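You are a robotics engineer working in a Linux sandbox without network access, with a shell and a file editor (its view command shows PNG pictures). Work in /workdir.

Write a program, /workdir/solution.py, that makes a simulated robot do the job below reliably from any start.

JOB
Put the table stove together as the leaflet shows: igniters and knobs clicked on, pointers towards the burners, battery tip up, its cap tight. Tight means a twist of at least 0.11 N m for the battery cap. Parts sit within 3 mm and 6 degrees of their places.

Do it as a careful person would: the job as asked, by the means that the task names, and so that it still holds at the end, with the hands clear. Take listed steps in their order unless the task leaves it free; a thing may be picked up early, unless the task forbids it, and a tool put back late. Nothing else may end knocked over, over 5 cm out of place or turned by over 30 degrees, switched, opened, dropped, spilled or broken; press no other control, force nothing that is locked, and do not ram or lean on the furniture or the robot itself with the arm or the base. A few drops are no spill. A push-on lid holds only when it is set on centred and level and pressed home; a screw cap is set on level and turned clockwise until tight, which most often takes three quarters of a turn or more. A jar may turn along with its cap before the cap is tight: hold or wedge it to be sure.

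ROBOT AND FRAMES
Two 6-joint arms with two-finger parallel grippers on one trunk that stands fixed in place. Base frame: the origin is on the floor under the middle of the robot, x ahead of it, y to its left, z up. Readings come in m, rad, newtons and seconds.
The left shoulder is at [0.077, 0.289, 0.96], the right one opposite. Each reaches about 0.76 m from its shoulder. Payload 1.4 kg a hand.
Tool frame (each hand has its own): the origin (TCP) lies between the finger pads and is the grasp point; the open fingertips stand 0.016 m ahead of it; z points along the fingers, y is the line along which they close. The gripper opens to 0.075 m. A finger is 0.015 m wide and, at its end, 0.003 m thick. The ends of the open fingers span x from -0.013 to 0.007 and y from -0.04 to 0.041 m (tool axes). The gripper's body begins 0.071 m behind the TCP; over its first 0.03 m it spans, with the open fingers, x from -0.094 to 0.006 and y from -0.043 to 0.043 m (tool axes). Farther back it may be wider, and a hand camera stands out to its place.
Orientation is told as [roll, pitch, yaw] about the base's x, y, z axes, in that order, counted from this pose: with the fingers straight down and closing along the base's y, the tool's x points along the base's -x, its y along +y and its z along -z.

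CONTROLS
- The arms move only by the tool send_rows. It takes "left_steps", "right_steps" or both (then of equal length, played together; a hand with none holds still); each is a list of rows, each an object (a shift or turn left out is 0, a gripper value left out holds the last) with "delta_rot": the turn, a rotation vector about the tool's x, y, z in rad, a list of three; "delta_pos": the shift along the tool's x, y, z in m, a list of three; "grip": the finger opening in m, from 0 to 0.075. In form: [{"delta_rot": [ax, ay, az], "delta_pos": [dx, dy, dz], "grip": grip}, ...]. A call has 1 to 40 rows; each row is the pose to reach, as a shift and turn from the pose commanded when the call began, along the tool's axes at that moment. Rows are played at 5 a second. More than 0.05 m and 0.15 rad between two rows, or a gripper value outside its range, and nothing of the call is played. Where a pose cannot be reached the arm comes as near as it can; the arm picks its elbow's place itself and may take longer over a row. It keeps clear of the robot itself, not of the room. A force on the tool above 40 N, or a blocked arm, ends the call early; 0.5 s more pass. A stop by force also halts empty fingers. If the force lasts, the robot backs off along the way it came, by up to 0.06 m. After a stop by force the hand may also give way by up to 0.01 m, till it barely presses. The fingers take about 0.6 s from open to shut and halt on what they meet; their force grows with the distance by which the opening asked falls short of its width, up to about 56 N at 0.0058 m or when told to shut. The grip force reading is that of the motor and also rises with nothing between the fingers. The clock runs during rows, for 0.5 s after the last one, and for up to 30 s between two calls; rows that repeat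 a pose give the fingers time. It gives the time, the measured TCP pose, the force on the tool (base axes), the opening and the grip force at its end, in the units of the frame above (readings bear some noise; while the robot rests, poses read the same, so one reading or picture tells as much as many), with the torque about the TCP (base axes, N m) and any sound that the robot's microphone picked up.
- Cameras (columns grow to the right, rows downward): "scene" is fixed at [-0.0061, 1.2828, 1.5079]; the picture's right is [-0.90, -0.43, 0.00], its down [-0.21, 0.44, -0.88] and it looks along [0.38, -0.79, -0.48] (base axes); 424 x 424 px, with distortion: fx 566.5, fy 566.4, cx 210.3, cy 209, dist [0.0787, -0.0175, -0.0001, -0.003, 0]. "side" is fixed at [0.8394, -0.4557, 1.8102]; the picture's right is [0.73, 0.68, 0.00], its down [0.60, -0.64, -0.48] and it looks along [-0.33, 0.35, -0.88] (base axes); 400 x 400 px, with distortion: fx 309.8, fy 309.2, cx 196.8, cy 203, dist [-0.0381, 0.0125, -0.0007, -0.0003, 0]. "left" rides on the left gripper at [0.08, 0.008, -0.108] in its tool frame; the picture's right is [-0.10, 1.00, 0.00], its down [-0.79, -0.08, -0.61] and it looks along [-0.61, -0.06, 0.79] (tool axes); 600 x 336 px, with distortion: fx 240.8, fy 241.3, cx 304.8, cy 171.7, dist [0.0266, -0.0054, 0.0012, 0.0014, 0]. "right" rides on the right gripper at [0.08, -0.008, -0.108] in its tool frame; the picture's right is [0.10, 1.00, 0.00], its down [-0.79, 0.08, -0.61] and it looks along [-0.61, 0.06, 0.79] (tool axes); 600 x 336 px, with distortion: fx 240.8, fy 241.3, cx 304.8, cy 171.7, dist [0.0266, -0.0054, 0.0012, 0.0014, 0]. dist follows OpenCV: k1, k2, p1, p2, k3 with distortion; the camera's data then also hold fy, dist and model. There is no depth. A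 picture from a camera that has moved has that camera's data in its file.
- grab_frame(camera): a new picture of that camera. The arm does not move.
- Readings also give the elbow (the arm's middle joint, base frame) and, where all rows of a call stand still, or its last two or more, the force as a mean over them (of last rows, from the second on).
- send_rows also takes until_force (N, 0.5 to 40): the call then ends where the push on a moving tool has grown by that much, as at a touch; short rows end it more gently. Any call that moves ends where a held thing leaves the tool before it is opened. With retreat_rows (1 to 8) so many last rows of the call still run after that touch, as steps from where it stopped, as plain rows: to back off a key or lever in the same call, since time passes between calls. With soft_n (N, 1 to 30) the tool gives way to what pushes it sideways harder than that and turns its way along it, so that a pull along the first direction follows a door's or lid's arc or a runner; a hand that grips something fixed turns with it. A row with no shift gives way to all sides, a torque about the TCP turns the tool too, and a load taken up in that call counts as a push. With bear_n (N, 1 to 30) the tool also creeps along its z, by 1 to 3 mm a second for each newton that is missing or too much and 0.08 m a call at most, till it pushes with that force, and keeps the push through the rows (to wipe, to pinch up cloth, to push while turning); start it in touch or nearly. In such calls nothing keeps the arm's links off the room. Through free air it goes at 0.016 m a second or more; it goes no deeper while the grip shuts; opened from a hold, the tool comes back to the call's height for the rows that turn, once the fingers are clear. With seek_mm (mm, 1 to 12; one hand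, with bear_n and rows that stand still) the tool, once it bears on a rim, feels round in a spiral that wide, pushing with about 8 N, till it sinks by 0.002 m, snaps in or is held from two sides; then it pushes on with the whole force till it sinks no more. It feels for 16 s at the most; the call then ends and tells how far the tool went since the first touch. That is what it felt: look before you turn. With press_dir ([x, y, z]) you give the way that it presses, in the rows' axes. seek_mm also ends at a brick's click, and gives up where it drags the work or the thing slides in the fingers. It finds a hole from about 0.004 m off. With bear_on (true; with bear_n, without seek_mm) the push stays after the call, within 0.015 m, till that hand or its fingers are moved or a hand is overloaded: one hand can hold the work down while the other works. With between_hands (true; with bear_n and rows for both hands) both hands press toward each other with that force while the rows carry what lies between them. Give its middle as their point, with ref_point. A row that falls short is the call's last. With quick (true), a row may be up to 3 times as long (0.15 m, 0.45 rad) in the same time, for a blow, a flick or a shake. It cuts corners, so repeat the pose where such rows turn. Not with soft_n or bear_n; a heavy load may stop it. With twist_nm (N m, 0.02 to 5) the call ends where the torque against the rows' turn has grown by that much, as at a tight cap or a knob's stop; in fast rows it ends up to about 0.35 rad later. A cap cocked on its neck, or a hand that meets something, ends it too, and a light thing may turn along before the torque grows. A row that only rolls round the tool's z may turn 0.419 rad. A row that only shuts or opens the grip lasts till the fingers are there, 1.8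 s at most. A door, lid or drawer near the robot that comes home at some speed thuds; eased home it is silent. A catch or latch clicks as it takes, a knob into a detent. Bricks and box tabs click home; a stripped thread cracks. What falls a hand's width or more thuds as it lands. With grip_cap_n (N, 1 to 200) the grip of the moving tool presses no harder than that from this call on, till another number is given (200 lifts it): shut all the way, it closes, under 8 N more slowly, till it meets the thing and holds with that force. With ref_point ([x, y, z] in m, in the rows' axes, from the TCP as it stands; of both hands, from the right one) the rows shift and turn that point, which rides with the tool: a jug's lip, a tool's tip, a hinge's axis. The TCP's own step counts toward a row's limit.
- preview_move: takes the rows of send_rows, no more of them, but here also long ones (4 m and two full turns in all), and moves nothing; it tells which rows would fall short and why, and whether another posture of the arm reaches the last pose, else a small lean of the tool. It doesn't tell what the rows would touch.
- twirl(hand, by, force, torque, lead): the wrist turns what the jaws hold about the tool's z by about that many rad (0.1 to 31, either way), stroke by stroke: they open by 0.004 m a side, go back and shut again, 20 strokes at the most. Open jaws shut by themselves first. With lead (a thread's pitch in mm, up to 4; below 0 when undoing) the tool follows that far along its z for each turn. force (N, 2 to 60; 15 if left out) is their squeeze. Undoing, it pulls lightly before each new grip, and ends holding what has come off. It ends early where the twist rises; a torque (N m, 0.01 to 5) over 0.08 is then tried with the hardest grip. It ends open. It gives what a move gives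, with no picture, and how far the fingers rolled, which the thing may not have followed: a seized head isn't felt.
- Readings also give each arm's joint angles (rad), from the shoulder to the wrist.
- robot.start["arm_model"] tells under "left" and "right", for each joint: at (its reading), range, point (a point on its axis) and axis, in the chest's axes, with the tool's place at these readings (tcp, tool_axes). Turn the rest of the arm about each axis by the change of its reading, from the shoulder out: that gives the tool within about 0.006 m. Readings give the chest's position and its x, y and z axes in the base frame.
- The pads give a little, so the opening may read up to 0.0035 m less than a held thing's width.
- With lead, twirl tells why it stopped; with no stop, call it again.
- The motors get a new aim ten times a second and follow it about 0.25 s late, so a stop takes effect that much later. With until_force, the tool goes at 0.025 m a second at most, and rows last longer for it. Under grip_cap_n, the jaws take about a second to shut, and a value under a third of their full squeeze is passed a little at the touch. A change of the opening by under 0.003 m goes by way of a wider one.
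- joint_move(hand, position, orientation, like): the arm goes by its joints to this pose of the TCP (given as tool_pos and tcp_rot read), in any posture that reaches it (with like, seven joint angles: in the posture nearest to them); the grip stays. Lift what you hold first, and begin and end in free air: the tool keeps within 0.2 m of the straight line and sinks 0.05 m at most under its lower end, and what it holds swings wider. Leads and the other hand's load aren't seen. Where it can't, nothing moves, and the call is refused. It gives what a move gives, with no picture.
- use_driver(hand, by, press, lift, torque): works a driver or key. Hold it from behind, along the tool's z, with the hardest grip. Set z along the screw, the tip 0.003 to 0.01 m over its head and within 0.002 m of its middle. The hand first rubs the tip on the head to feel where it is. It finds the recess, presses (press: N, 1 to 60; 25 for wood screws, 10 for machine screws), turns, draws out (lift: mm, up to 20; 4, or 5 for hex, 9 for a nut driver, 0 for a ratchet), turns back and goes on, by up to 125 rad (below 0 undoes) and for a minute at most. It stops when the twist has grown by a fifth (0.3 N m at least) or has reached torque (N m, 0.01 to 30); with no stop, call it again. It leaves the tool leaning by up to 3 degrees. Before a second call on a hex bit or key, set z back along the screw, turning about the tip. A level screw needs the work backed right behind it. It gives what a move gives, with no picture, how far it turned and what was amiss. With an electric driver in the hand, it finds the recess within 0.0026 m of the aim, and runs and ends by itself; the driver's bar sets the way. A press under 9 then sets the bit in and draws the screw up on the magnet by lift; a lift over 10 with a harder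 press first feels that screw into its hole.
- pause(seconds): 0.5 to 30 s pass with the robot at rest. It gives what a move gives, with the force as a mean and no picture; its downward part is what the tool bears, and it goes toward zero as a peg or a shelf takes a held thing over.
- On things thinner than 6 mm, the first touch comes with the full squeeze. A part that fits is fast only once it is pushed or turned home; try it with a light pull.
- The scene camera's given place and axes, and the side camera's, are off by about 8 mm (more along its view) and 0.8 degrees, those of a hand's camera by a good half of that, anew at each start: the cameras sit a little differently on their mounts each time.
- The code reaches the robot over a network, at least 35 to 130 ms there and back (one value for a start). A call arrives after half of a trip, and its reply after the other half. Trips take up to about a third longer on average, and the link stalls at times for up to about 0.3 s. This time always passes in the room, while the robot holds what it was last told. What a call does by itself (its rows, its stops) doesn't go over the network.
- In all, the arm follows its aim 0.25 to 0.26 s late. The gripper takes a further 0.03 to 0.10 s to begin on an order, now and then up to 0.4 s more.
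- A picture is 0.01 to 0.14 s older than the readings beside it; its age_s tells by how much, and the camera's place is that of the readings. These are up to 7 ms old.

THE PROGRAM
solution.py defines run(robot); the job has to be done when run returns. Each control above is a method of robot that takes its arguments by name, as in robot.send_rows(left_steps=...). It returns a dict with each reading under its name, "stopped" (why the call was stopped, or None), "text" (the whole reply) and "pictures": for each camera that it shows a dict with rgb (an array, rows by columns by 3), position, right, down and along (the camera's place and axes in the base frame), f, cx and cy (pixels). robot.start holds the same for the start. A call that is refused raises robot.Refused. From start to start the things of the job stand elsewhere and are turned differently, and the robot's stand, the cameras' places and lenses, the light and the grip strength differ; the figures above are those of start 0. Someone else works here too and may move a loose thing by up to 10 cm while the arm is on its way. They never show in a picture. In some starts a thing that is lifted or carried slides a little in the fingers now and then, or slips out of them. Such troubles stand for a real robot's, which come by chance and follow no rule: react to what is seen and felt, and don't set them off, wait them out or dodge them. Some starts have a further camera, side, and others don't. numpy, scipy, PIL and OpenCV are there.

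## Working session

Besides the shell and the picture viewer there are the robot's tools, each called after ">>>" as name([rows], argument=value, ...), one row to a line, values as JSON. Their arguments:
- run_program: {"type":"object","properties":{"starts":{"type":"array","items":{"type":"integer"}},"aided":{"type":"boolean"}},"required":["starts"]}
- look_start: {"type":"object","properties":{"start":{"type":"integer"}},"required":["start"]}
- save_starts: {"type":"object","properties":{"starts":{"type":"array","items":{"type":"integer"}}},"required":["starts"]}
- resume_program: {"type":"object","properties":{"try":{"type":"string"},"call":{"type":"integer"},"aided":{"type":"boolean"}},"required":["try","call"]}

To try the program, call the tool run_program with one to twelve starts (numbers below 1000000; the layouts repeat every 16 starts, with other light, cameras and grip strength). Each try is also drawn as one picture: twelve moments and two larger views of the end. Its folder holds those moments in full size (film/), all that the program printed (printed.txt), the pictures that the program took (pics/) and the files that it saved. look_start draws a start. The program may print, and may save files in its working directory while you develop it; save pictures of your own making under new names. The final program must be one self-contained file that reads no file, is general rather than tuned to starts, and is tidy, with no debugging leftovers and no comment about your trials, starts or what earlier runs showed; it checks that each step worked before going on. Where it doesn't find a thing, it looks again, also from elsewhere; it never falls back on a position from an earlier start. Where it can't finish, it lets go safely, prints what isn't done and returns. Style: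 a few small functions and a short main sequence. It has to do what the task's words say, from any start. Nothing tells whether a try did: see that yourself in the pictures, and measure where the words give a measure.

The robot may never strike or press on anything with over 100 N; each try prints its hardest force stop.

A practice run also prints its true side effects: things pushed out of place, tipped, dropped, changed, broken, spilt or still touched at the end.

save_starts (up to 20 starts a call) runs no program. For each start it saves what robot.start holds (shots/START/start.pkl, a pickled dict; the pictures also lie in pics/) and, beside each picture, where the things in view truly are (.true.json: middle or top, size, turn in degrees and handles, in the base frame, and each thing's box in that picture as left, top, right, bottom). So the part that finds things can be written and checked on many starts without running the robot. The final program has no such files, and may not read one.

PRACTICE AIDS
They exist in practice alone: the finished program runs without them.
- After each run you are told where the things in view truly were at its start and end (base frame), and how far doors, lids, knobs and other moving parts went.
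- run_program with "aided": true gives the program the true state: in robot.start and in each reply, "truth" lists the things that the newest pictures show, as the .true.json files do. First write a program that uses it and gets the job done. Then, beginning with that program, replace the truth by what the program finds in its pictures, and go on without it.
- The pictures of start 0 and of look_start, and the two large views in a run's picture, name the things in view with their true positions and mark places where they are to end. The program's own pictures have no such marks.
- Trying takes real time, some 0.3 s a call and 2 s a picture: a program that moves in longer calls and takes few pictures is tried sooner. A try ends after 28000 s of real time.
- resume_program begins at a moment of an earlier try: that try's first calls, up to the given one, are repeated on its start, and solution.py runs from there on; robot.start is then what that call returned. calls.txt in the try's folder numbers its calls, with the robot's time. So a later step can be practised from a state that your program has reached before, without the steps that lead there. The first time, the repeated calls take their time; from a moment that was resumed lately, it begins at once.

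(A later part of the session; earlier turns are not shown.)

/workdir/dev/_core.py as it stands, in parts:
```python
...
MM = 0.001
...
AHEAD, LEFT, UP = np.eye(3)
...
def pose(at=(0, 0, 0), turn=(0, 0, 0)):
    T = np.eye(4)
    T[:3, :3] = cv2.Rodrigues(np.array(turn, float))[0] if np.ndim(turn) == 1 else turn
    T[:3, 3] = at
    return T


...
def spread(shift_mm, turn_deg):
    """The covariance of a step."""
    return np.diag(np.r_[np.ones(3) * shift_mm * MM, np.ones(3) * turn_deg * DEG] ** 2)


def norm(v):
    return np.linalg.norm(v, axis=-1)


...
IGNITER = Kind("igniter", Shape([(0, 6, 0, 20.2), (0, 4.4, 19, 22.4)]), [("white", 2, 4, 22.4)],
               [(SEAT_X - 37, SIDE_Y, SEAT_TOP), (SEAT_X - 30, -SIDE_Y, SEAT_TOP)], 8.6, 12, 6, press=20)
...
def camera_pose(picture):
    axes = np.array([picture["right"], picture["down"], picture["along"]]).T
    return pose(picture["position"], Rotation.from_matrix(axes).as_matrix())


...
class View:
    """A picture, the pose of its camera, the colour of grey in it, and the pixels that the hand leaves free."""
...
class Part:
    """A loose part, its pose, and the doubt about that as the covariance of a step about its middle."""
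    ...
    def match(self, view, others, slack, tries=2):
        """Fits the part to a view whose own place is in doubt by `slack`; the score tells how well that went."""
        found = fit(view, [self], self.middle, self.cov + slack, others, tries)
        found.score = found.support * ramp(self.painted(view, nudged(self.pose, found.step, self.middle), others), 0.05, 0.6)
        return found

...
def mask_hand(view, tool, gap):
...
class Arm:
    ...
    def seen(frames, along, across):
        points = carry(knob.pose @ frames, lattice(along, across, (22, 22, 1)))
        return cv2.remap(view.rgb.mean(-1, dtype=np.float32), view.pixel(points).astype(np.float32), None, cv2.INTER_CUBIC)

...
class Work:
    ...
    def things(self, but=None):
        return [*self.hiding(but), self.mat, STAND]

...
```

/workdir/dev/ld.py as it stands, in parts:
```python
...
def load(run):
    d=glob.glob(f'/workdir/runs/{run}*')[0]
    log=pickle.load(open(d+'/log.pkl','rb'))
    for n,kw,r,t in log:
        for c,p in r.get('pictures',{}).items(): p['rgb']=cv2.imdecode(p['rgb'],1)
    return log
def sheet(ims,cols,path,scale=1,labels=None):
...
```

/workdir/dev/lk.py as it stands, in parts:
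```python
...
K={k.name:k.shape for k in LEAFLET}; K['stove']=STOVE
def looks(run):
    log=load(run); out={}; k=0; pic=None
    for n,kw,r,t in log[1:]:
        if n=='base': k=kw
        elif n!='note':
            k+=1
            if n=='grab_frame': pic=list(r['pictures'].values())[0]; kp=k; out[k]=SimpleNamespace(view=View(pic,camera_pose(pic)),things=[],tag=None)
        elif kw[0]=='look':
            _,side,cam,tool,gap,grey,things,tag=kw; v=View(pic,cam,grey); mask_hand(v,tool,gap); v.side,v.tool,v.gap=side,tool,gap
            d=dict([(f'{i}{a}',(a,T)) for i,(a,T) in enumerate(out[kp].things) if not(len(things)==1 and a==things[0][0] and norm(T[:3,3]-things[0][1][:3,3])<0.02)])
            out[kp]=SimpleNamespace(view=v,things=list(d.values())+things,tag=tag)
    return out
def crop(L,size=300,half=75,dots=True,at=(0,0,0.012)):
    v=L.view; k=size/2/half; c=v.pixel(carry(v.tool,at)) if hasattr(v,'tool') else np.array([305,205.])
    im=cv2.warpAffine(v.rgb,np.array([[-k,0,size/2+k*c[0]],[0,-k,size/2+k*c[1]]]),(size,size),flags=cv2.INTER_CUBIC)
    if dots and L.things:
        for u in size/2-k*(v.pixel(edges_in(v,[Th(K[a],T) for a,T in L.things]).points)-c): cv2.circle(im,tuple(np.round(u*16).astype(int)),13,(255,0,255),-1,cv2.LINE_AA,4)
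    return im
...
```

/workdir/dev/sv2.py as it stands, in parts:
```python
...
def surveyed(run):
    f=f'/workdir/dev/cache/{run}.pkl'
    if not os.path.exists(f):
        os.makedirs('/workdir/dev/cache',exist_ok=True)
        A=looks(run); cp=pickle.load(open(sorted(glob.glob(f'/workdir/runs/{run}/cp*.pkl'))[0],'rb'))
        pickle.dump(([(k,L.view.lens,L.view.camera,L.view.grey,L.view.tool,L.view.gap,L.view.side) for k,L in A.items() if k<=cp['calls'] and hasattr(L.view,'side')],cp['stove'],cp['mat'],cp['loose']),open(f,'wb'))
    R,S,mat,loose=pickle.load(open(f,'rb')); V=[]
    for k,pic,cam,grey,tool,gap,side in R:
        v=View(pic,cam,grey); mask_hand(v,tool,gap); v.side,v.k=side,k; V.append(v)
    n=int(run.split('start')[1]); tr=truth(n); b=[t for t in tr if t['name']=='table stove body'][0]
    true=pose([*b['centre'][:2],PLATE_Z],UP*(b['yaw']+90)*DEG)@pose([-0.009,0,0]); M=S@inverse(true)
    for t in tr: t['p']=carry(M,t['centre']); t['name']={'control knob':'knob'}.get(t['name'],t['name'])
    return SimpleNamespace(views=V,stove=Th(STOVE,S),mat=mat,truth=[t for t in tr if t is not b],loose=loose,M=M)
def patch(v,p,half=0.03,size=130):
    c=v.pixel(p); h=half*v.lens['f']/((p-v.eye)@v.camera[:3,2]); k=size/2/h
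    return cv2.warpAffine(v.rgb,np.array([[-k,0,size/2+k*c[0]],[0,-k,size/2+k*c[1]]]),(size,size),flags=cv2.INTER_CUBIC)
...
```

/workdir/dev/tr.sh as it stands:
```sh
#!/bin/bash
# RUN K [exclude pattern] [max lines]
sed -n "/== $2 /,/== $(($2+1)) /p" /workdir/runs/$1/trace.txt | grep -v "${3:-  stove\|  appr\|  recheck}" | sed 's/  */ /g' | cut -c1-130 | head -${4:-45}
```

View /workdir/v/a.png

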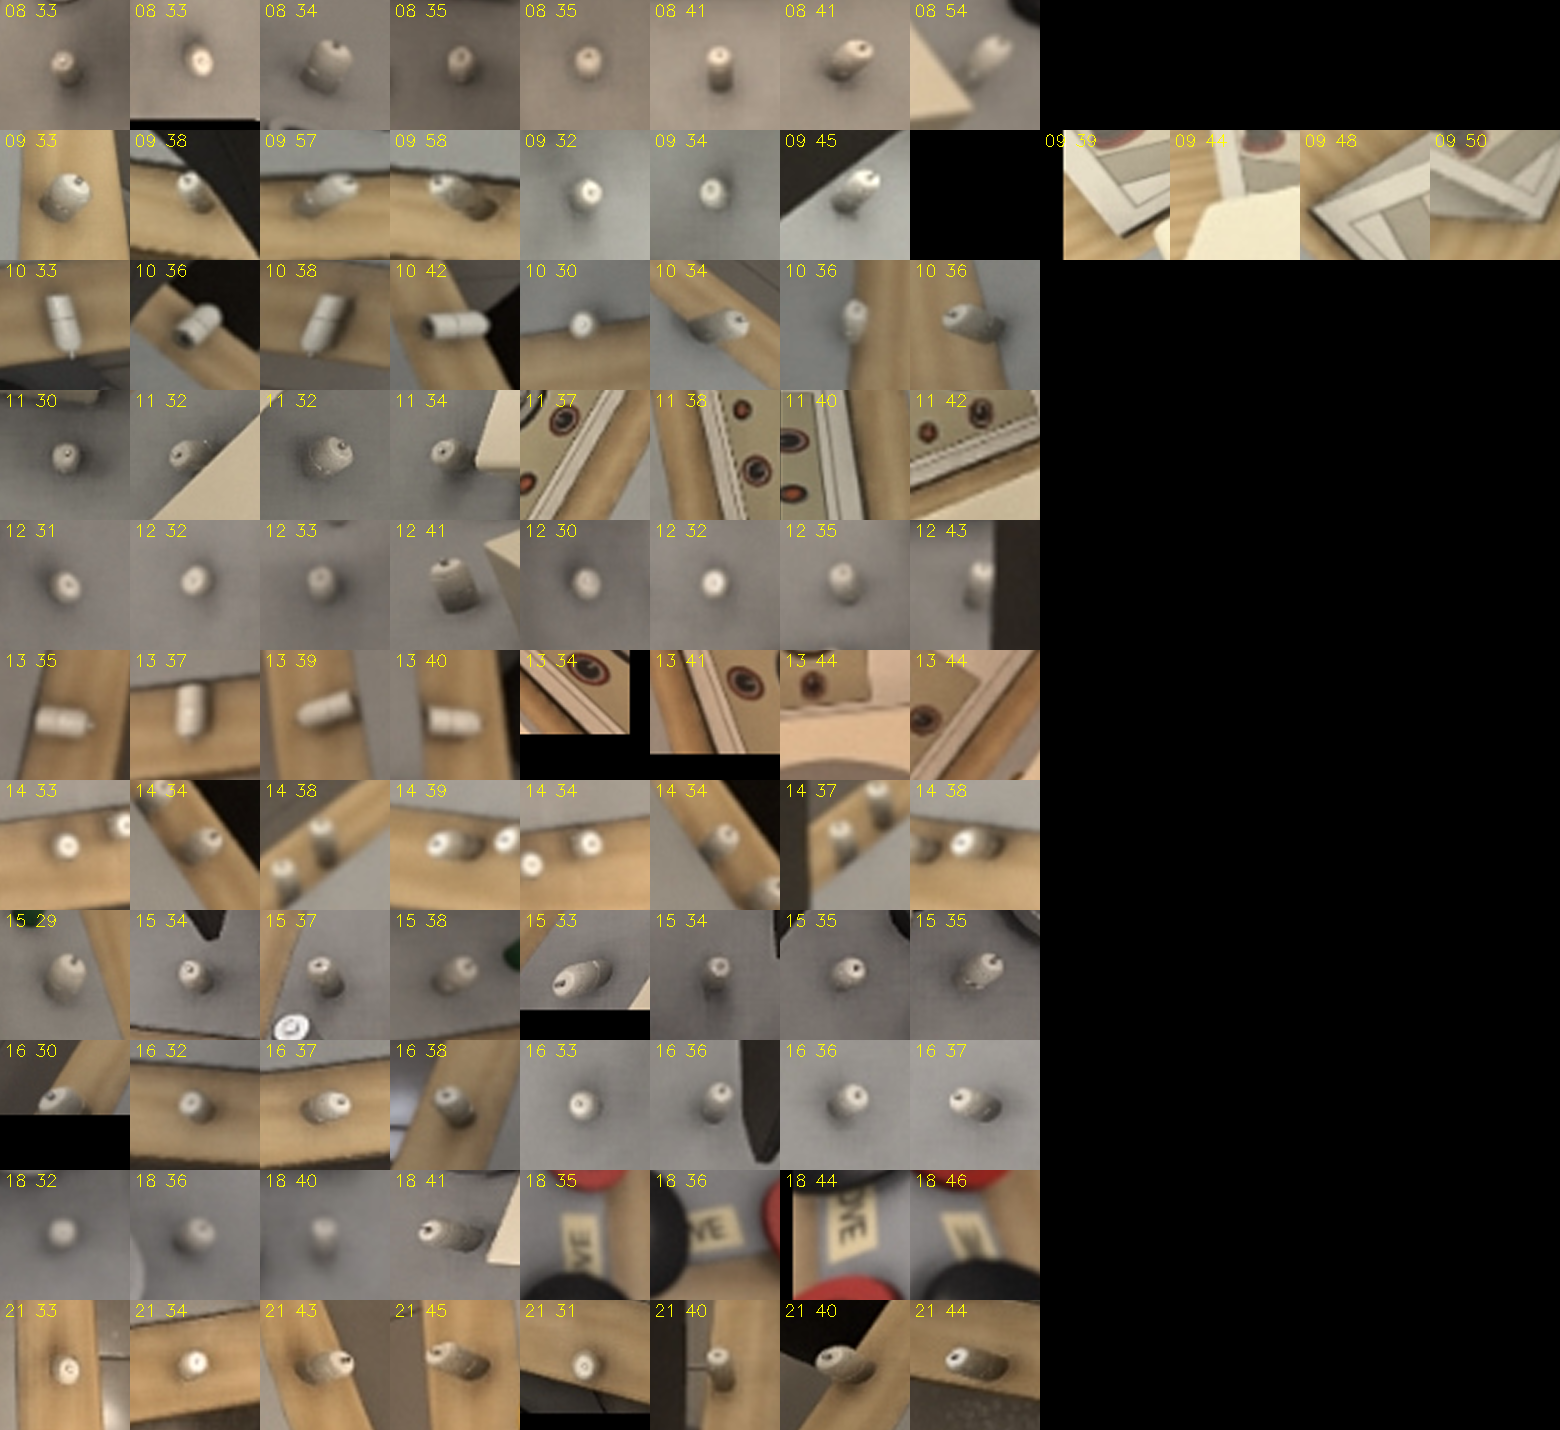

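```bash
cd /workdir; dev/tr.sh 014_start1008 2 | head -8;  dev/tr.sh 014_start1012 3 | head -6; dev/tr.sh 014_start1015 3 | head -6; dev/tr.sh 014_start1009 2 | head -4; dev/tr.sh 014_start1011 2 | head -4; dev/tr.sh 014_start1014 2 | head -24; dev/tr.sh 014_start1021 2 | head -14
```

```text
117 == 2 igniter cpu 31
117 plan left 1.2 True
121 inspect False 0.51 moved 0.0 0.0 0.0 at 402.5 -133.8 749.0 tilt 0
128 search 3 True 0.49 401.8 -132.5 758.4
128 plan left 1.6 True
133 inspect False 0.49 moved 0.0 0.0 0.0 at 401.8 -132.5 747.2 tilt 0
140 search 3 True 0.48 402.0 -132.6 758.7
140 plan left 1.5 True
174 == 3 igniter cpu 35
174 plan right 1.3 True
179 inspect False 0.52 moved 0.0 0.0 0.0 at 413.7 171.2 749.2 tilt 0
186 search 3 True 0.48 413.3 170.6 758.3
186 plan right 1.8 True
191 inspect False 0.48 moved 0.0 0.0 0.0 at 413.3 170.6 747.1 tilt 0
139 == 3 igniter cpu 30
139 plan right 0.9 True
144 inspect False 0.60 moved 0.0 0.0 0.0 at 361.2 -262.4 748.5 tilt 0
150 search 3 True 0.47 360.9 -261.9 758.3
150 plan right 1.2 True
154 inspect False 0.47 moved 0.0 0.0 0.0 at 360.9 -261.9 747.1 tilt 0
116 == 2 igniter cpu 30
116 TROUBLE plan no grasp brings it to its place
116 "solution.py", line 1527, in h
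 try: r=g(*a,**kw)
111 == 2 igniter cpu 27
111 TROUBLE plan no grasp brings it to its place
114 *a,**kw)
 ~^^^^^^^^^
118 == 2 igniter cpu 27
118 plan right 15.4 False
122 inspect True 0.36 moved -0.6 -0.3 0.5 at 261.0 88.1 740.5 tilt 0
122 plan left 11.5 True
142 picked left z 740.3 pitch 10 gap 10.8
144 load 0.58 sur 1.2 step 2.4 -0.9 2.6 at 27.0 18.3 31.0 tilt 5.0 gap 10.8 SLID
149 load 0.64 sur 0.2 step 0.1 -0.1 0.1 at 1.8 1.4 22.3 tilt 0.6 gap 10.8
152 load 0.64 sur 0.2 step 0.1 -0.1 0.1 at -0.3 0.8 13.2 tilt 0.3 gap 10.8
155 send {'bear_n': 20, 'seek_mm': 5} t361 F 3.5 -3.1 10.7 Mz 0.05 went -0.5 0.0 0.1
156 load 0.38 sur 0.2 step 0.1 -0.1 0.1 at 1.9 -0.4 0.2 tilt 2.4 gap 10.8
158 load 0.64 sur 0.2 step 0.1 -0.1 0.1 at 1.6 -0.3 20.0 tilt 1.9 gap 10.8
160 load 0.62 sur 0.2 step 0.2 -0.1 0.1 at -1.4 0.2 24.0 tilt 0.2 gap 10.8
165 load 0.63 sur 0.2 step 0.1 -0.1 0.1 at 0.6 -0.0 14.1 tilt 0.1 gap 10.8
168 send {'bear_n': 20, 'seek_mm': 5} t399 F 2.8 -2.4 10.3 Mz 0.05 went -0.5 0.1 0.1
169 load 0.42 sur 0.3 step 0.2 -0.1 0.2 at 1.9 -0.5 0.2 tilt 2.2 gap 10.8
171 load 0.63 sur 0.2 step 0.1 -0.1 0.1 at 1.1 -0.0 20.7 tilt 2.0 gap 10.8
173 load 0.63 sur 0.2 step 0.2 -0.1 0.1 at 0.7 0.5 25.8 tilt 0.4 gap 10.8
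177 load 0.63 sur 0.2 step 0.1 -0.1 0.1 at -0.0 -0.6 13.5 tilt 0.1 gap 10.8
180 send {'bear_n': 20, 'seek_mm': 5} t423 F 0.5 -0.6 2.9 Mz 0.00 stopped in row 7 (left hand): it sank and bears again, or is hel
181 load 0.44 sur 0.3 step 0.2 -0.1 0.2 at 1.8 -0.4 0.4 tilt 1.3 gap 10.8
182 TROUBLE place it did not go home
184 load 0.29 sur 0.3 step 0.2 -0.1 0.2 at -27.6 88.2 16.2 tilt 0.4 gap 10.8
186 load 0.53 sur 0.2 step 0.2 -0.1 0.1 at -26.8 88.0 6.3 tilt 0.2 gap 10.8
189 load 0.59 sur 0.3 step 0.2 -0.1 0.1 at -26.6 86.3 -6.3 tilt 0.4 gap 10.8
117 == 2 igniter cpu 29
117 plan left 1.4 True
120 inspect True 0.50 moved -0.9 -0.9 -1.0 at 228.4 339.5 740.8 tilt 0
120 plan left 1.5 True
136 send t288 F 0.9 0.7 -0.4 Mz 0.06 stopped in row 1 (left hand): the force on the tool passed its limit at 40 N (the readings ar
137 TROUBLE pick the grasp missed it
137 plan left 1.9 True
139 inspect True 0.41 moved 0.9 -0.3 -0.8 at 229.5 339.6 738.8 tilt 0
139 plan left 2.0 True
153 ease -4.7 -5.0 -2.7
153 send t318 F 1.3 0.5 -1.0 Mz 0.04 stopped in row 7 (left hand): the force on the tool passed its limit at 40 N (the readings ar
153 TROUBLE approach the arm was stopped: stopped in row 7 (left hand): the force on the tool passed its limit at 40 N (the readin
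153 TROUBLE pick the arm was stopped: stopped in row 7 (left hand): the force on the tool passed its limit at 40 N (the readings a
153 plan left 2.1 True
```

```bash
cd /workdir; cat > dev/t.py <<'E'
from sv2 import *
ims=[];lab=[]
for run,ks,p in (('014_start1008',(119,121,131,133),(402.5,-133.8,760)),('014_start1012',(177,179,189,191),(413.7,171.2,760)),('014_start1015',(142,144,152,154),(361.2,-262.4,760)),('014_start1013',(120,122,130,132),(372,284,747)),('014_start1021',(118,120,138,139),(228.4,339.5,751)),('014_start1014',(120,122),(261,88,751))):
    A=looks(run); p=np.array(p)*MM
    for k in A:
        if ks[0]-1<=k<=ks[1] or len(ks)>2 and ks[2]-1<=k<=ks[3]:
            v=A[k].view; P=Part(IGNITER,pose(p-UP*0.011),spread(3,3)); f=P.match(v,[],spread(1,.3),3)
            ims.append(patch(v,p,0.03,200)); lab.append('%d %.2f %.2f'%(k,f.support,f.score))
sheet(ims,8,'/workdir/v/a.png',1,lab)
E
cd dev; python t.py
```

```text
bash:  4121 Killed                     python t.py
```

View /workdir/v/a.png

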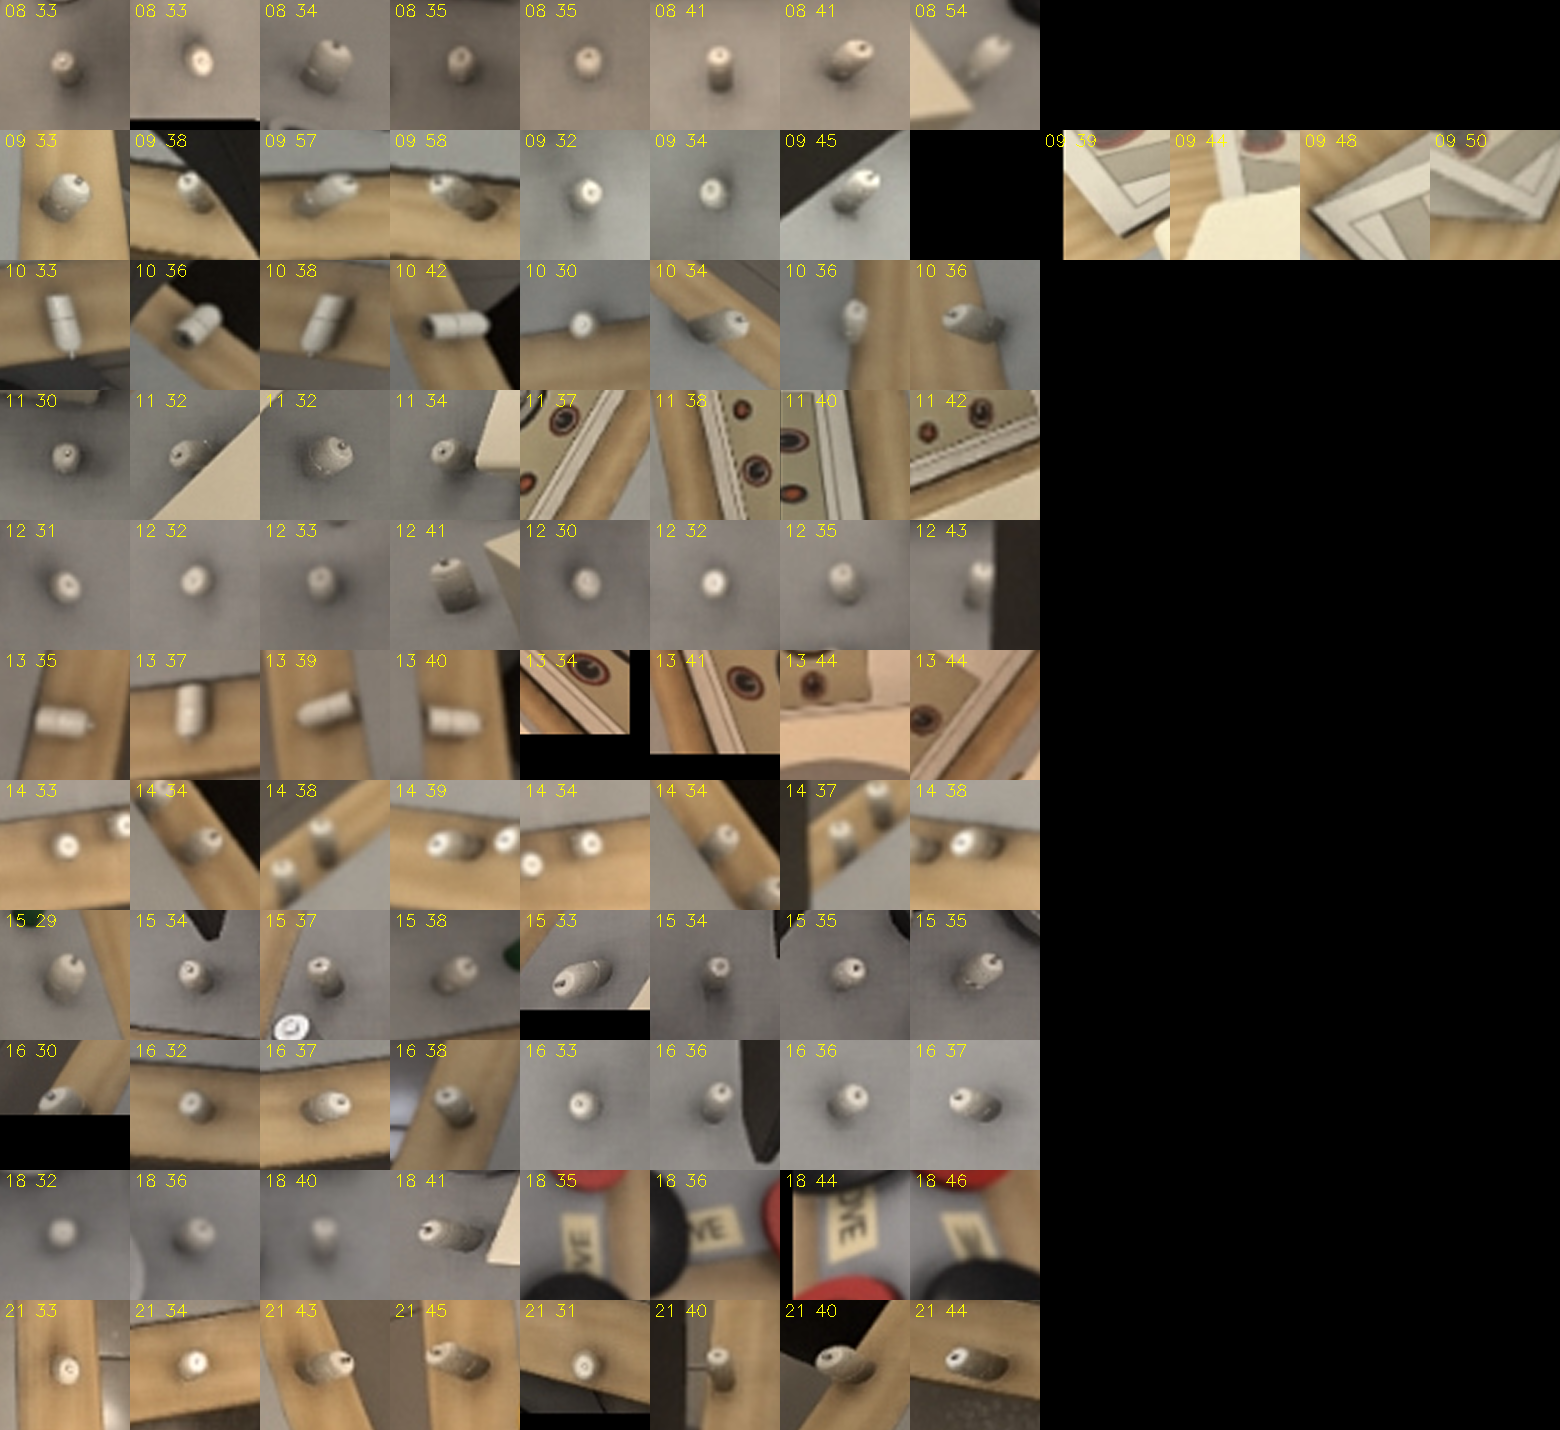

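```bash
cd /workdir; python - <<'E'
p='dev/lk.py'; s=open(p).read()
a=s.index('def looks'); b=s.index('def crop')
s=s[:a]+'''class Look:
    def __init__(s,pic): s.pic=pic; s.things=[]; s.tag=None; s.meta=None
    @property
    def view(s):
        pic={**s.pic,'rgb':cv2.imdecode(s.pic['rgb'],1)}
        if s.meta is None: return View(pic,camera_pose(pic))
        side,cam,tool,gap,grey=s.meta; v=View(pic,cam,grey); mask_hand(v,tool,gap); v.side,v.tool,v.gap=side,tool,gap; return v
def rawlog(run): return pickle.load(open(glob.glob(f'/workdir/runs/{run}*')[0]+'/log.pkl','rb'))
def looks(run):
    out={}; k=0
    for n,kw,r,t in rawlog(run)[1:]:
        if n=='base': k=kw
        elif n!='note':
            k+=1
            if n=='grab_frame': kp=k; out[k]=Look(list(r['pictures'].values())[0])
        elif kw[0]=='look':
            L=out[kp]; L.meta=kw[1:6]; things,L.tag=kw[6:8]
            L.things=[(a,T) for a,T in L.things if not(len(things)==1 and a==things[0][0] and norm(T[:3,3]-things[0][1][:3,3])<0.02)]+things
    return out
'''+s[b:]
open(p,'w').write(s)
p='dev/sv2.py'; s=open(p).read()
s=s.replace("[(k,L.view.lens,L.view.camera,L.view.grey,L.view.tool,L.view.gap,L.view.side) for k,L in A.items() if k<=cp['calls'] and hasattr(L.view,'side')]","[(k,v.lens,v.camera,v.grey,v.tool,v.gap,v.side) for k,L in A.items() if k<=cp['calls'] and L.meta for v in [L.view]]")
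open(p,'w').write(s)
E
cd dev; python t.py
```

```text
(no output)
```

View /workdir/v/a.png

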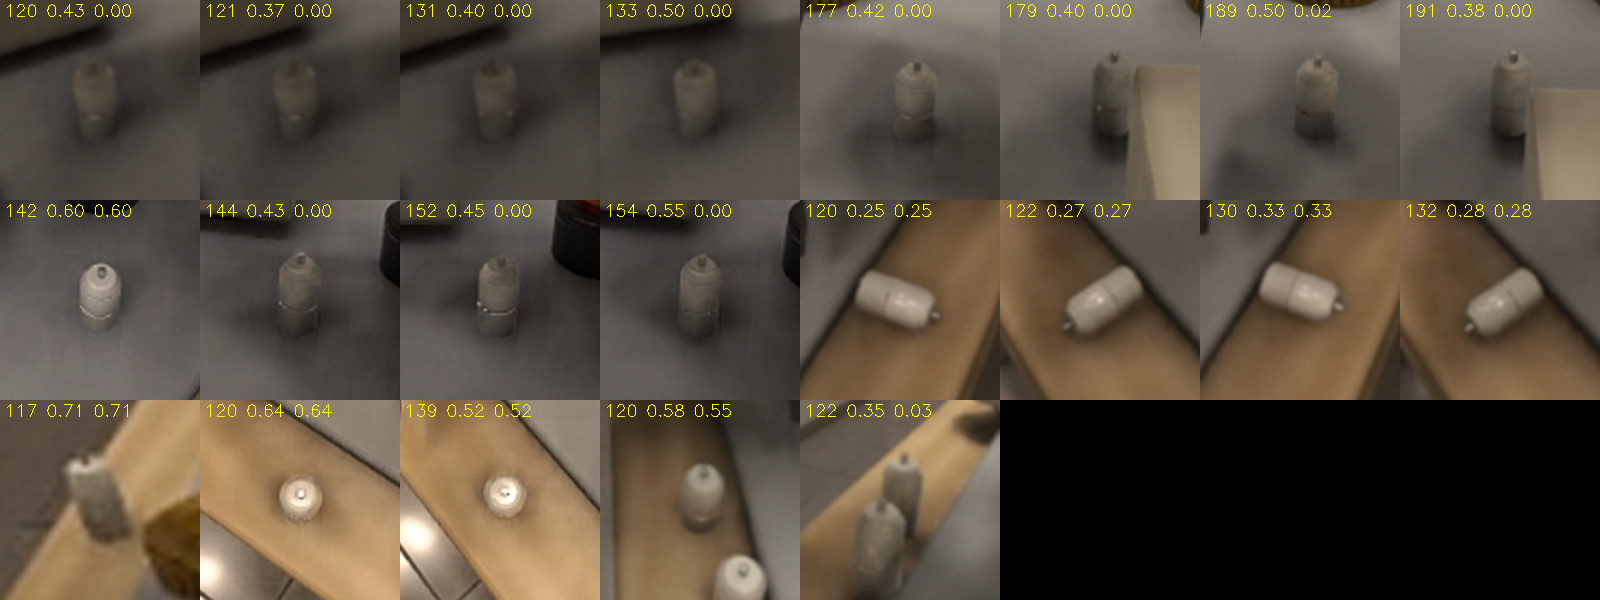

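```bash
cd /workdir; cat > dev/stops.py <<'E'
from lk import *
for d in sorted(glob.glob('/workdir/runs/%s*/log.pkl'%sys.argv[1])):
    k=0; seen=set()
    for n,kw,r,t in pickle.load(open(d,'rb'))[1:]:
        if n=='base': k=kw
        elif n!='note':
            k+=1; s=r.get('stopped') or next((r[x] for x in r if 'out of reach' in x),None)
            if s and not any(w in s for w in('it sank','torque grew','snapped','click')):
                side='left' if 'left_steps' in kw or kw.get('hand')=='left' else 'right'; key=s[20:60]
                print(d.split('/')[-2][-4:],k,side,np.array(r[side+'_tool_pos']).round(3).tolist(),np.degrees(r[side+'_tcp_rot']).round().astype(int).tolist(),s[:230] if key not in seen else s[:20]); seen.add(key)
E
cd dev; python stops.py 014 | cut -c1-300
```

```text
1009 215 left [0.65, 0.173, 0.845] [1, -30, -16] row 8 (row 8: the arm is stretched; short by 0.0 m and 0.0 rad)
1009 408 left [0.616, 0.29, 0.908] [17, -34, -45] stopped in row 19 (left hand): the arm was blocked; the commanded pose is now the measured one
1009 554 right [0.654, -0.096, 0.881] [-10, -44, 42] stopped in row 20 (right hand): the arm was blocked; the commanded pose is now the measured one
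1012 727 right [0.503, -0.179, 0.834] [0, 4, 17] row 4 (row 4: joint 4 at its end (1 is at the shoulder); short by 0.0 m and 0.0 rad)
1014 334 left [0.282, 0.491, 0.769] [2, -13, -16] stopped in row 1 (left hand): the force on the tool passed its limit at 40 N (the readings are from after the stop); the commanded pose is now the measured one
1014 739 right [0.254, -0.242, 0.764] [19, 27, -66] stopped in row 1 (right hand): the force on the tool passed its limit at 40 N (the readings are from after the stop); the commanded pose is now the measured one
1014 925 right [0.376, -0.49, 0.766] [6, 9, -55] stopped in row 3 (ri
1015 673 left [0.36, 0.289, 0.886] [-4, -28, -56] stopped in row 7 (left hand): the held thing left the tool; the commanded pose is now the measured one
1015 897 left [0.434, 0.025, 0.843] [4, -7, 83] row 8 (row 8: joint 6 at its end (1 is at the shoulder); short by 0.0 m and 0.0 rad)
1016 392 left [0.538, 0.221, 0.898] [17, -21, -45] stopped in row 9 (left hand): the arm was blocked; the commanded pose is now the measured one
1016 403 left [0.538, 0.217, 0.902] [19, -13, -45] stopped in row 19 (left hand): the arm was blocked; the commanded pose is now the measured one
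1018 582 right [0.221, -0.37, 0.822] [0, -5, -37] row 1 (row 1: the arm would meet the robot's body; short by 0.003 m and 0.035 rad)
1018 586 right [0.221, -0.365, 0.821] [-1, -3, -21] row 1 (row 1: the ar
1018 589 right [0.221, -0.366, 0.822] [-1, -3, -18] row 2 (row 2: the ar
1018 596 right [0.222, -0.365, 0.821] [-1, -3, -20] row 2 (row 2: the ar
1021 135 left [0.249, 0.366, 0.756] [2, 24, 60] stopped in row 1 (left hand): the force on the tool passed its limit at 40 N (the readings are from after the stop); the commanded pose is now the measured one
1021 152 left [0.25, 0.363, 0.761] [3, 25, 61] stopped in row 7 (le
1021 153 left [0.245, 0.358, 0.758] [4, 26, 60] stopped (left hand): the force on the tool passed its limit at 40 N (the readings are from after the stop); the commanded pose is now the measured one
1021 182 left [0.46, -0.029, 0.839] [-1, -17, -27] stopped in row 1 (le
1021 536 right [0.374, 0.04, 0.834] [5, -31, 149] stopped in row 39 (right hand): the force on the tool passed its limit at 44 N (the readings are from after the stop); the commanded pose is now the measured one
1021 547 right [0.339, 0.106, 0.779] [9, -13, 173] row 1 (row 1: joint 4, 6 at its end (1 is at the shoulder); short by 0.026 m and 0.052 rad)
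```

```bash
cd /workdir; dev/tr.sh 014_start1009 11 | head -40;  dev/tr.sh 014_start1016 10 | head -30
```

```text
532 == 11 small pan support cpu 68
532 plan right 1.6 True
537 inspect True 0.77 moved 0.4 0.2 0.2 at 690.5 -439.2 750.8 tilt 0
537 plan right 1.6 True
546 picked right z 750.8 pitch 40 gap 5.5
548 load 0.87 sur 0.6 step 0.2 -0.6 -0.3 at 7.4 -84.0 26.6 tilt 9.4 gap 5.5 yaw -8.2
553 load 0.88 sur 0.4 step 0.1 -0.3 -0.1 at 12.9 -82.3 22.0 tilt 9.8 gap 5.5 yaw -9.1
555 ease 6.3 14.1 -2.1
555 send t1235 F 1.7 -1.1 0.6 Mz -0.09 stopped in row 20 (right hand): the arm was blocked; the commanded pose is now the measured
555 TROUBLE approach the arm was stopped: stopped in row 20 (right hand): the arm was blocked; the commanded pose is now the measu
555 TROUBLE place the arm was stopped: stopped in row 20 (right hand): the arm was blocked; the commanded pose is now the measured
557 load 0.82 sur 0.5 step 0.2 0.1 0.5 at -25.1 -295.0 -48.3 tilt 4.9 gap 5.7 UNSURE yaw 36.0
562 load 0.90 sur 0.5 step 0.2 0.2 0.1 at -37.1 -349.1 -51.1 tilt 2.5 gap 5.6 UNSURE yaw 31.5
567 load 0.84 sur 0.4 step 0.1 0.2 0.2 at -31.2 -355.7 -52.9 tilt 0.7 gap 5.6 UNSURE yaw 30.7
571 load 0.84 sur 0.6 step 0.1 0.2 0.1 at -28.8 -356.0 -51.5 tilt 0.3 gap 5.6 UNSURE yaw 30.8
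574 plan right 2.5 True
578 inspect True 0.75 moved 0.6 1.3 -0.6 at 621.5 -377.3 750.3 tilt 0
578 plan right 2.5 True
587 picked right z 751.0 pitch 40 gap 5.8
589 load 0.84 sur 0.4 step 0.3 0.3 0.8 at -17.4 -7.8 12.9 tilt 4.3 gap 5.8 yaw -0.7
594 load 0.77 sur 0.4 step 0.1 0.3 0.8 at -1.1 0.5 23.3 tilt 0.6 gap 5.5 yaw 0.1
596 load 0.83 sur 0.4 step 0.1 0.3 0.7 at -0.7 -0.7 16.1 tilt 0.5 gap 5.5 yaw -0.0
599 send {'bear_n': 6} t1332 F 4.3 2.0 3.7 Mz -0.07 []
600 load 0.81 sur 0.3 step -0.1 0.3 0.4 at 6.7 4.3 2.5 tilt 1.8 gap 5.8 yaw 0.6
603 sits False 0.84 6.1 3.2 0.7 tilt 0.1 yaw 0.5
603 plan right 2.2 True
607 inspect True 0.75 moved 0.0 -0.3 -1.8 at 654.1 -17.7 805.7 tilt 0
607 plan right 2.3 True
618 picked right z 805.9 pitch 40 gap 5.7
620 load 0.83 sur 0.4 step 0.1 0.2 -0.0 at -9.5 -6.0 5.1 tilt 3.8 gap 5.7 yaw 0.1
625 load 0.85 sur 0.2 step 0.1 0.2 0.0 at -1.3 0.5 28.4 tilt 0.2 gap 5.7 yaw 0.1
627 load 0.79 sur 0.2 step 0.0 0.2 0.0 at -0.6 -0.1 19.3 tilt 0.0 gap 5.7 yaw -0.0
630 send {'bear_n': 6} t1387 F 1.2 1.2 2.3 Mz -0.09 []
631 load 0.81 sur 0.3 step -0.1 0.1 -0.1 at 5.4 2.4 2.3 tilt 1.7 gap 5.7 yaw 0.2
634 sits False 0.84 4.8 1.9 0.4 tilt 0.1 yaw 0.1
634 plan left 3.8 True
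639 inspect True 0.76 moved -0.5 0.8 -1.1 at 652.1 -18.5 806.2 tilt 0
639 plan left 3.8 True
655 picked left z 805.7 pitch 40 gap 5.9
657 load 0.86 sur 0.2 step -0.2 -0.1 0.1 at -11.9 11.2 11.8 tilt 4.2 gap 5.9 yaw 0.7
351 == 10 large pan support cpu 54
351 plan left 0.5 True
356 inspect True 0.79 moved 1.2 -0.1 0.0 at 570.9 562.1 749.5 tilt 6
356 plan left 0.6 True
364 picked left z 749.9 pitch 25 gap 5.9
366 load 0.87 sur 0.3 step 0.1 0.2 -0.0 at 35.9 79.0 52.6 tilt 11.7 gap 5.9 UNSURE yaw 7.8
371 load 0.86 sur 3.3 step -0.6 3.7 -2.9 at 30.7 84.0 38.1 tilt 20.4 gap 6.2 UNSURE yaw 8.7
376 load 0.87 sur 1.9 step -1.4 0.6 -2.3 at 32.1 84.1 24.3 tilt 10.5 gap 5.9 UNSURE yaw 9.8
381 load 0.87 sur 1.5 step -1.0 0.5 -1.4 at 32.4 83.5 30.3 tilt 15.7 gap 5.9 UNSURE yaw 9.8
386 load 0.87 sur 1.2 step -0.8 0.1 -0.5 at 33.1 82.7 29.6 tilt 15.3 gap 5.9 UNSURE yaw 9.4
393 ease -2.3 -1.7 -2.3
393 send {'bear_n': 6} t861 F -0.1 0.4 0.0 Mz 0.06 stopped in row 9 (left hand): the arm was blocked; the commanded pose is now th
394 load 0.85 sur 1.4 step -0.0 -1.0 1.3 at 34.2 87.9 32.9 tilt 16.4 gap 5.9 UNSURE yaw 10.1
396 ease -1.5 -2.8 -1.4
396 send {'bear_n': 6, 'seek_mm': 5} t880 F 7.3 1.6 6.0 Mz 0.25 went -3.8 1.3 -1.2
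397 load 0.84 sur 2.4 step 0.2 -2.0 2.1 at 28.3 89.4 31.5 tilt 15.1 gap 6.0 UNSURE yaw 13.3
399 load 0.83 sur 3.4 step 0.8 -3.1 3.5 at 27.0 90.3 32.1 tilt 16.2 gap 6.0 UNSURE yaw 14.2
404 ease -2.3 -3.1 -0.9
404 send t901 F 0.5 1.9 -0.9 Mz 0.06 stopped in row 19 (left hand): the arm was blocked; the commanded pose is now the measured on
404 TROUBLE approach the arm was stopped: stopped in row 19 (left hand): the arm was blocked; the commanded pose is now the measur
404 TROUBLE place the arm was stopped: stopped in row 19 (left hand): the arm was blocked; the commanded pose is now the measured 
406 TROUBLE measure_load it slipped out of the fingers
406 TROUBLE place it slipped out of the fingers
406 plan left 0.9 True
410 inspect False 0.79 moved 0.0 0.0 0.0 at 508.5 263.9 770.2 tilt 7
416 search 3 False False
449 search 16 True 0.26 510.4 240.6 775.4
449 plan left 0.6 True
454 inspect False 0.26 moved 0.0 0.0 0.0 at 510.4 240.6 747.9 tilt 0
487 search 16 False False
```

```bash
cd /workdir; H=0 python dev/lk.py 014_start1009:543-553 014_start1016:360-371; cat dev/jt.py; python - <<'E'
import sys; sys.path.insert(0,'/workdir/dev')
from lk import *
for run,ks in (('014_start1009',(545,546,547,549,550)),('014_start1016',(363,364,365,367))):
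    L=[x for x in rawlog(run)[1:] if x[0]!='note']
    for k in ks:
        n,kw,r,t=L[k-1]
        if n!='send_rows': continue
        side='left' if 'left_steps' in kw else 'right'; rows=kw[side+'_steps']; print(k,len(rows),r[side+'_tool_pos'],r[side+'_ft_force'],r[side+'_joint angles'],r['time'])
E
```

```text
from dv import *
def replay(run):
    log=load(run); st=log[0][2]; arms={s:Arm(SimpleNamespace(start=st),s) for s in('left','right')}; k=0
    for n,kw,r,t in log[1:]:
        if n=='base': k=kw
        if n in('note','base'): continue
        k+=1
        for s,a in arms.items():
            if n=='send_rows' and s+'_steps' in kw or kw.get('hand')==s or kw.get('camera')==s:
                q0,a0=a.q,a.aim; rows=[]
                if n=='send_rows': rows=[a.aim@pose(x.get('delta_pos',(0,0,0)),x.get('delta_rot',(0,0,0))) for x in kw[s+'_steps']]; a.aim=None if r['stopped'] or 'bear_n' in kw else rows[-1]
                if n=='joint_move': a.aim=pose(kw['position'],Rotation.from_euler('xyz',kw['orientation']).as_matrix())@FINGERS_DOWN
                if n=='grab_frame': pass
                else: a.take_in(r)
                a.trail=a.chain.joints(a.aim[None])[0]-a.q+a.chain.sag(a.q)
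                yield SimpleNamespace(k=k,n=n,side=s,arm=a,q0=q0,a0=a0,rows=rows,kw=kw,r=r)
if __name__=='__main__':
    lo,hi=int(sys.argv[2]),int(sys.argv[3]); f=lambda v:' '.join('%4.0f'%x for x in v*1e3)
    for e in replay(sys.argv[1]):
        a=e.arm
        if lo<=e.k<=hi and (e.n!='grab_frame' or abs(a.q-e.q0).max()>0.0015): print(e.k,e.n[0],'%2d'%len(e.rows),'dq',f((a.q-e.q0).clip(-.999,.999)),'| trail',f(a.trail),'|',f(a.reading[:3,3]),'bear' if 'bear_n' in e.kw else '')
545 1 [0.6333, -0.4429, 0.8077] [1.8, 0.0, 3.8] [-0.305, 1.012, 0.0, 1.105, 0.4, 1.26, -0.354] 1202.5
546 9 [0.6291, -0.4395, 0.814] [0.1, -0.3, -5.4] [-0.302, 1.007, 0.0, 1.073, 0.466, 1.262, -0.353] 1204.9
547 27 [0.606, -0.1226, 0.8983] [3.5, -7.6, 2.2] [0.297, 0.918, 0.0, 0.874, 0.789, 1.426, -0.316] 1210.9
549 20 [0.6073, -0.1245, 0.8916] [0.0, -8.0, 9.5] [0.291, 0.918, 0.0, 0.904, 0.757, 1.419, -0.325] 1216.0
550 19 [0.6073, -0.1228, 0.8909] [-5.3, -13.0, 8.7] [0.295, 0.918, 0.0, 0.909, 0.75, 1.426, -0.316] 1220.3
363 1 [0.5328, 0.547, 0.8124] [-1.5, -0.7, 3.0] [-0.494, 0.981, 0.0, 1.049, 0.745, 1.627, 0.367] 753.1
364 9 [0.5222, 0.5383, 0.8215] [-3.4, -1.4, -6.6] [-0.489, 0.977, 0.0, 1.011, 0.852, 1.628, 0.368] 755.6
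365 25 [0.5411, 0.2172, 0.9172] [5.2, 10.7, 8.1] [0.202, 0.59, 0.0, 1.333, 0.768, 1.532, -0.513] 761.2
367 19 [0.5389, 0.2222, 0.8992] [3.5, 8.5, 3.1] [0.201, 0.611, 0.0, 1.368, 0.737, 1.553, -0.522] 766.3
```

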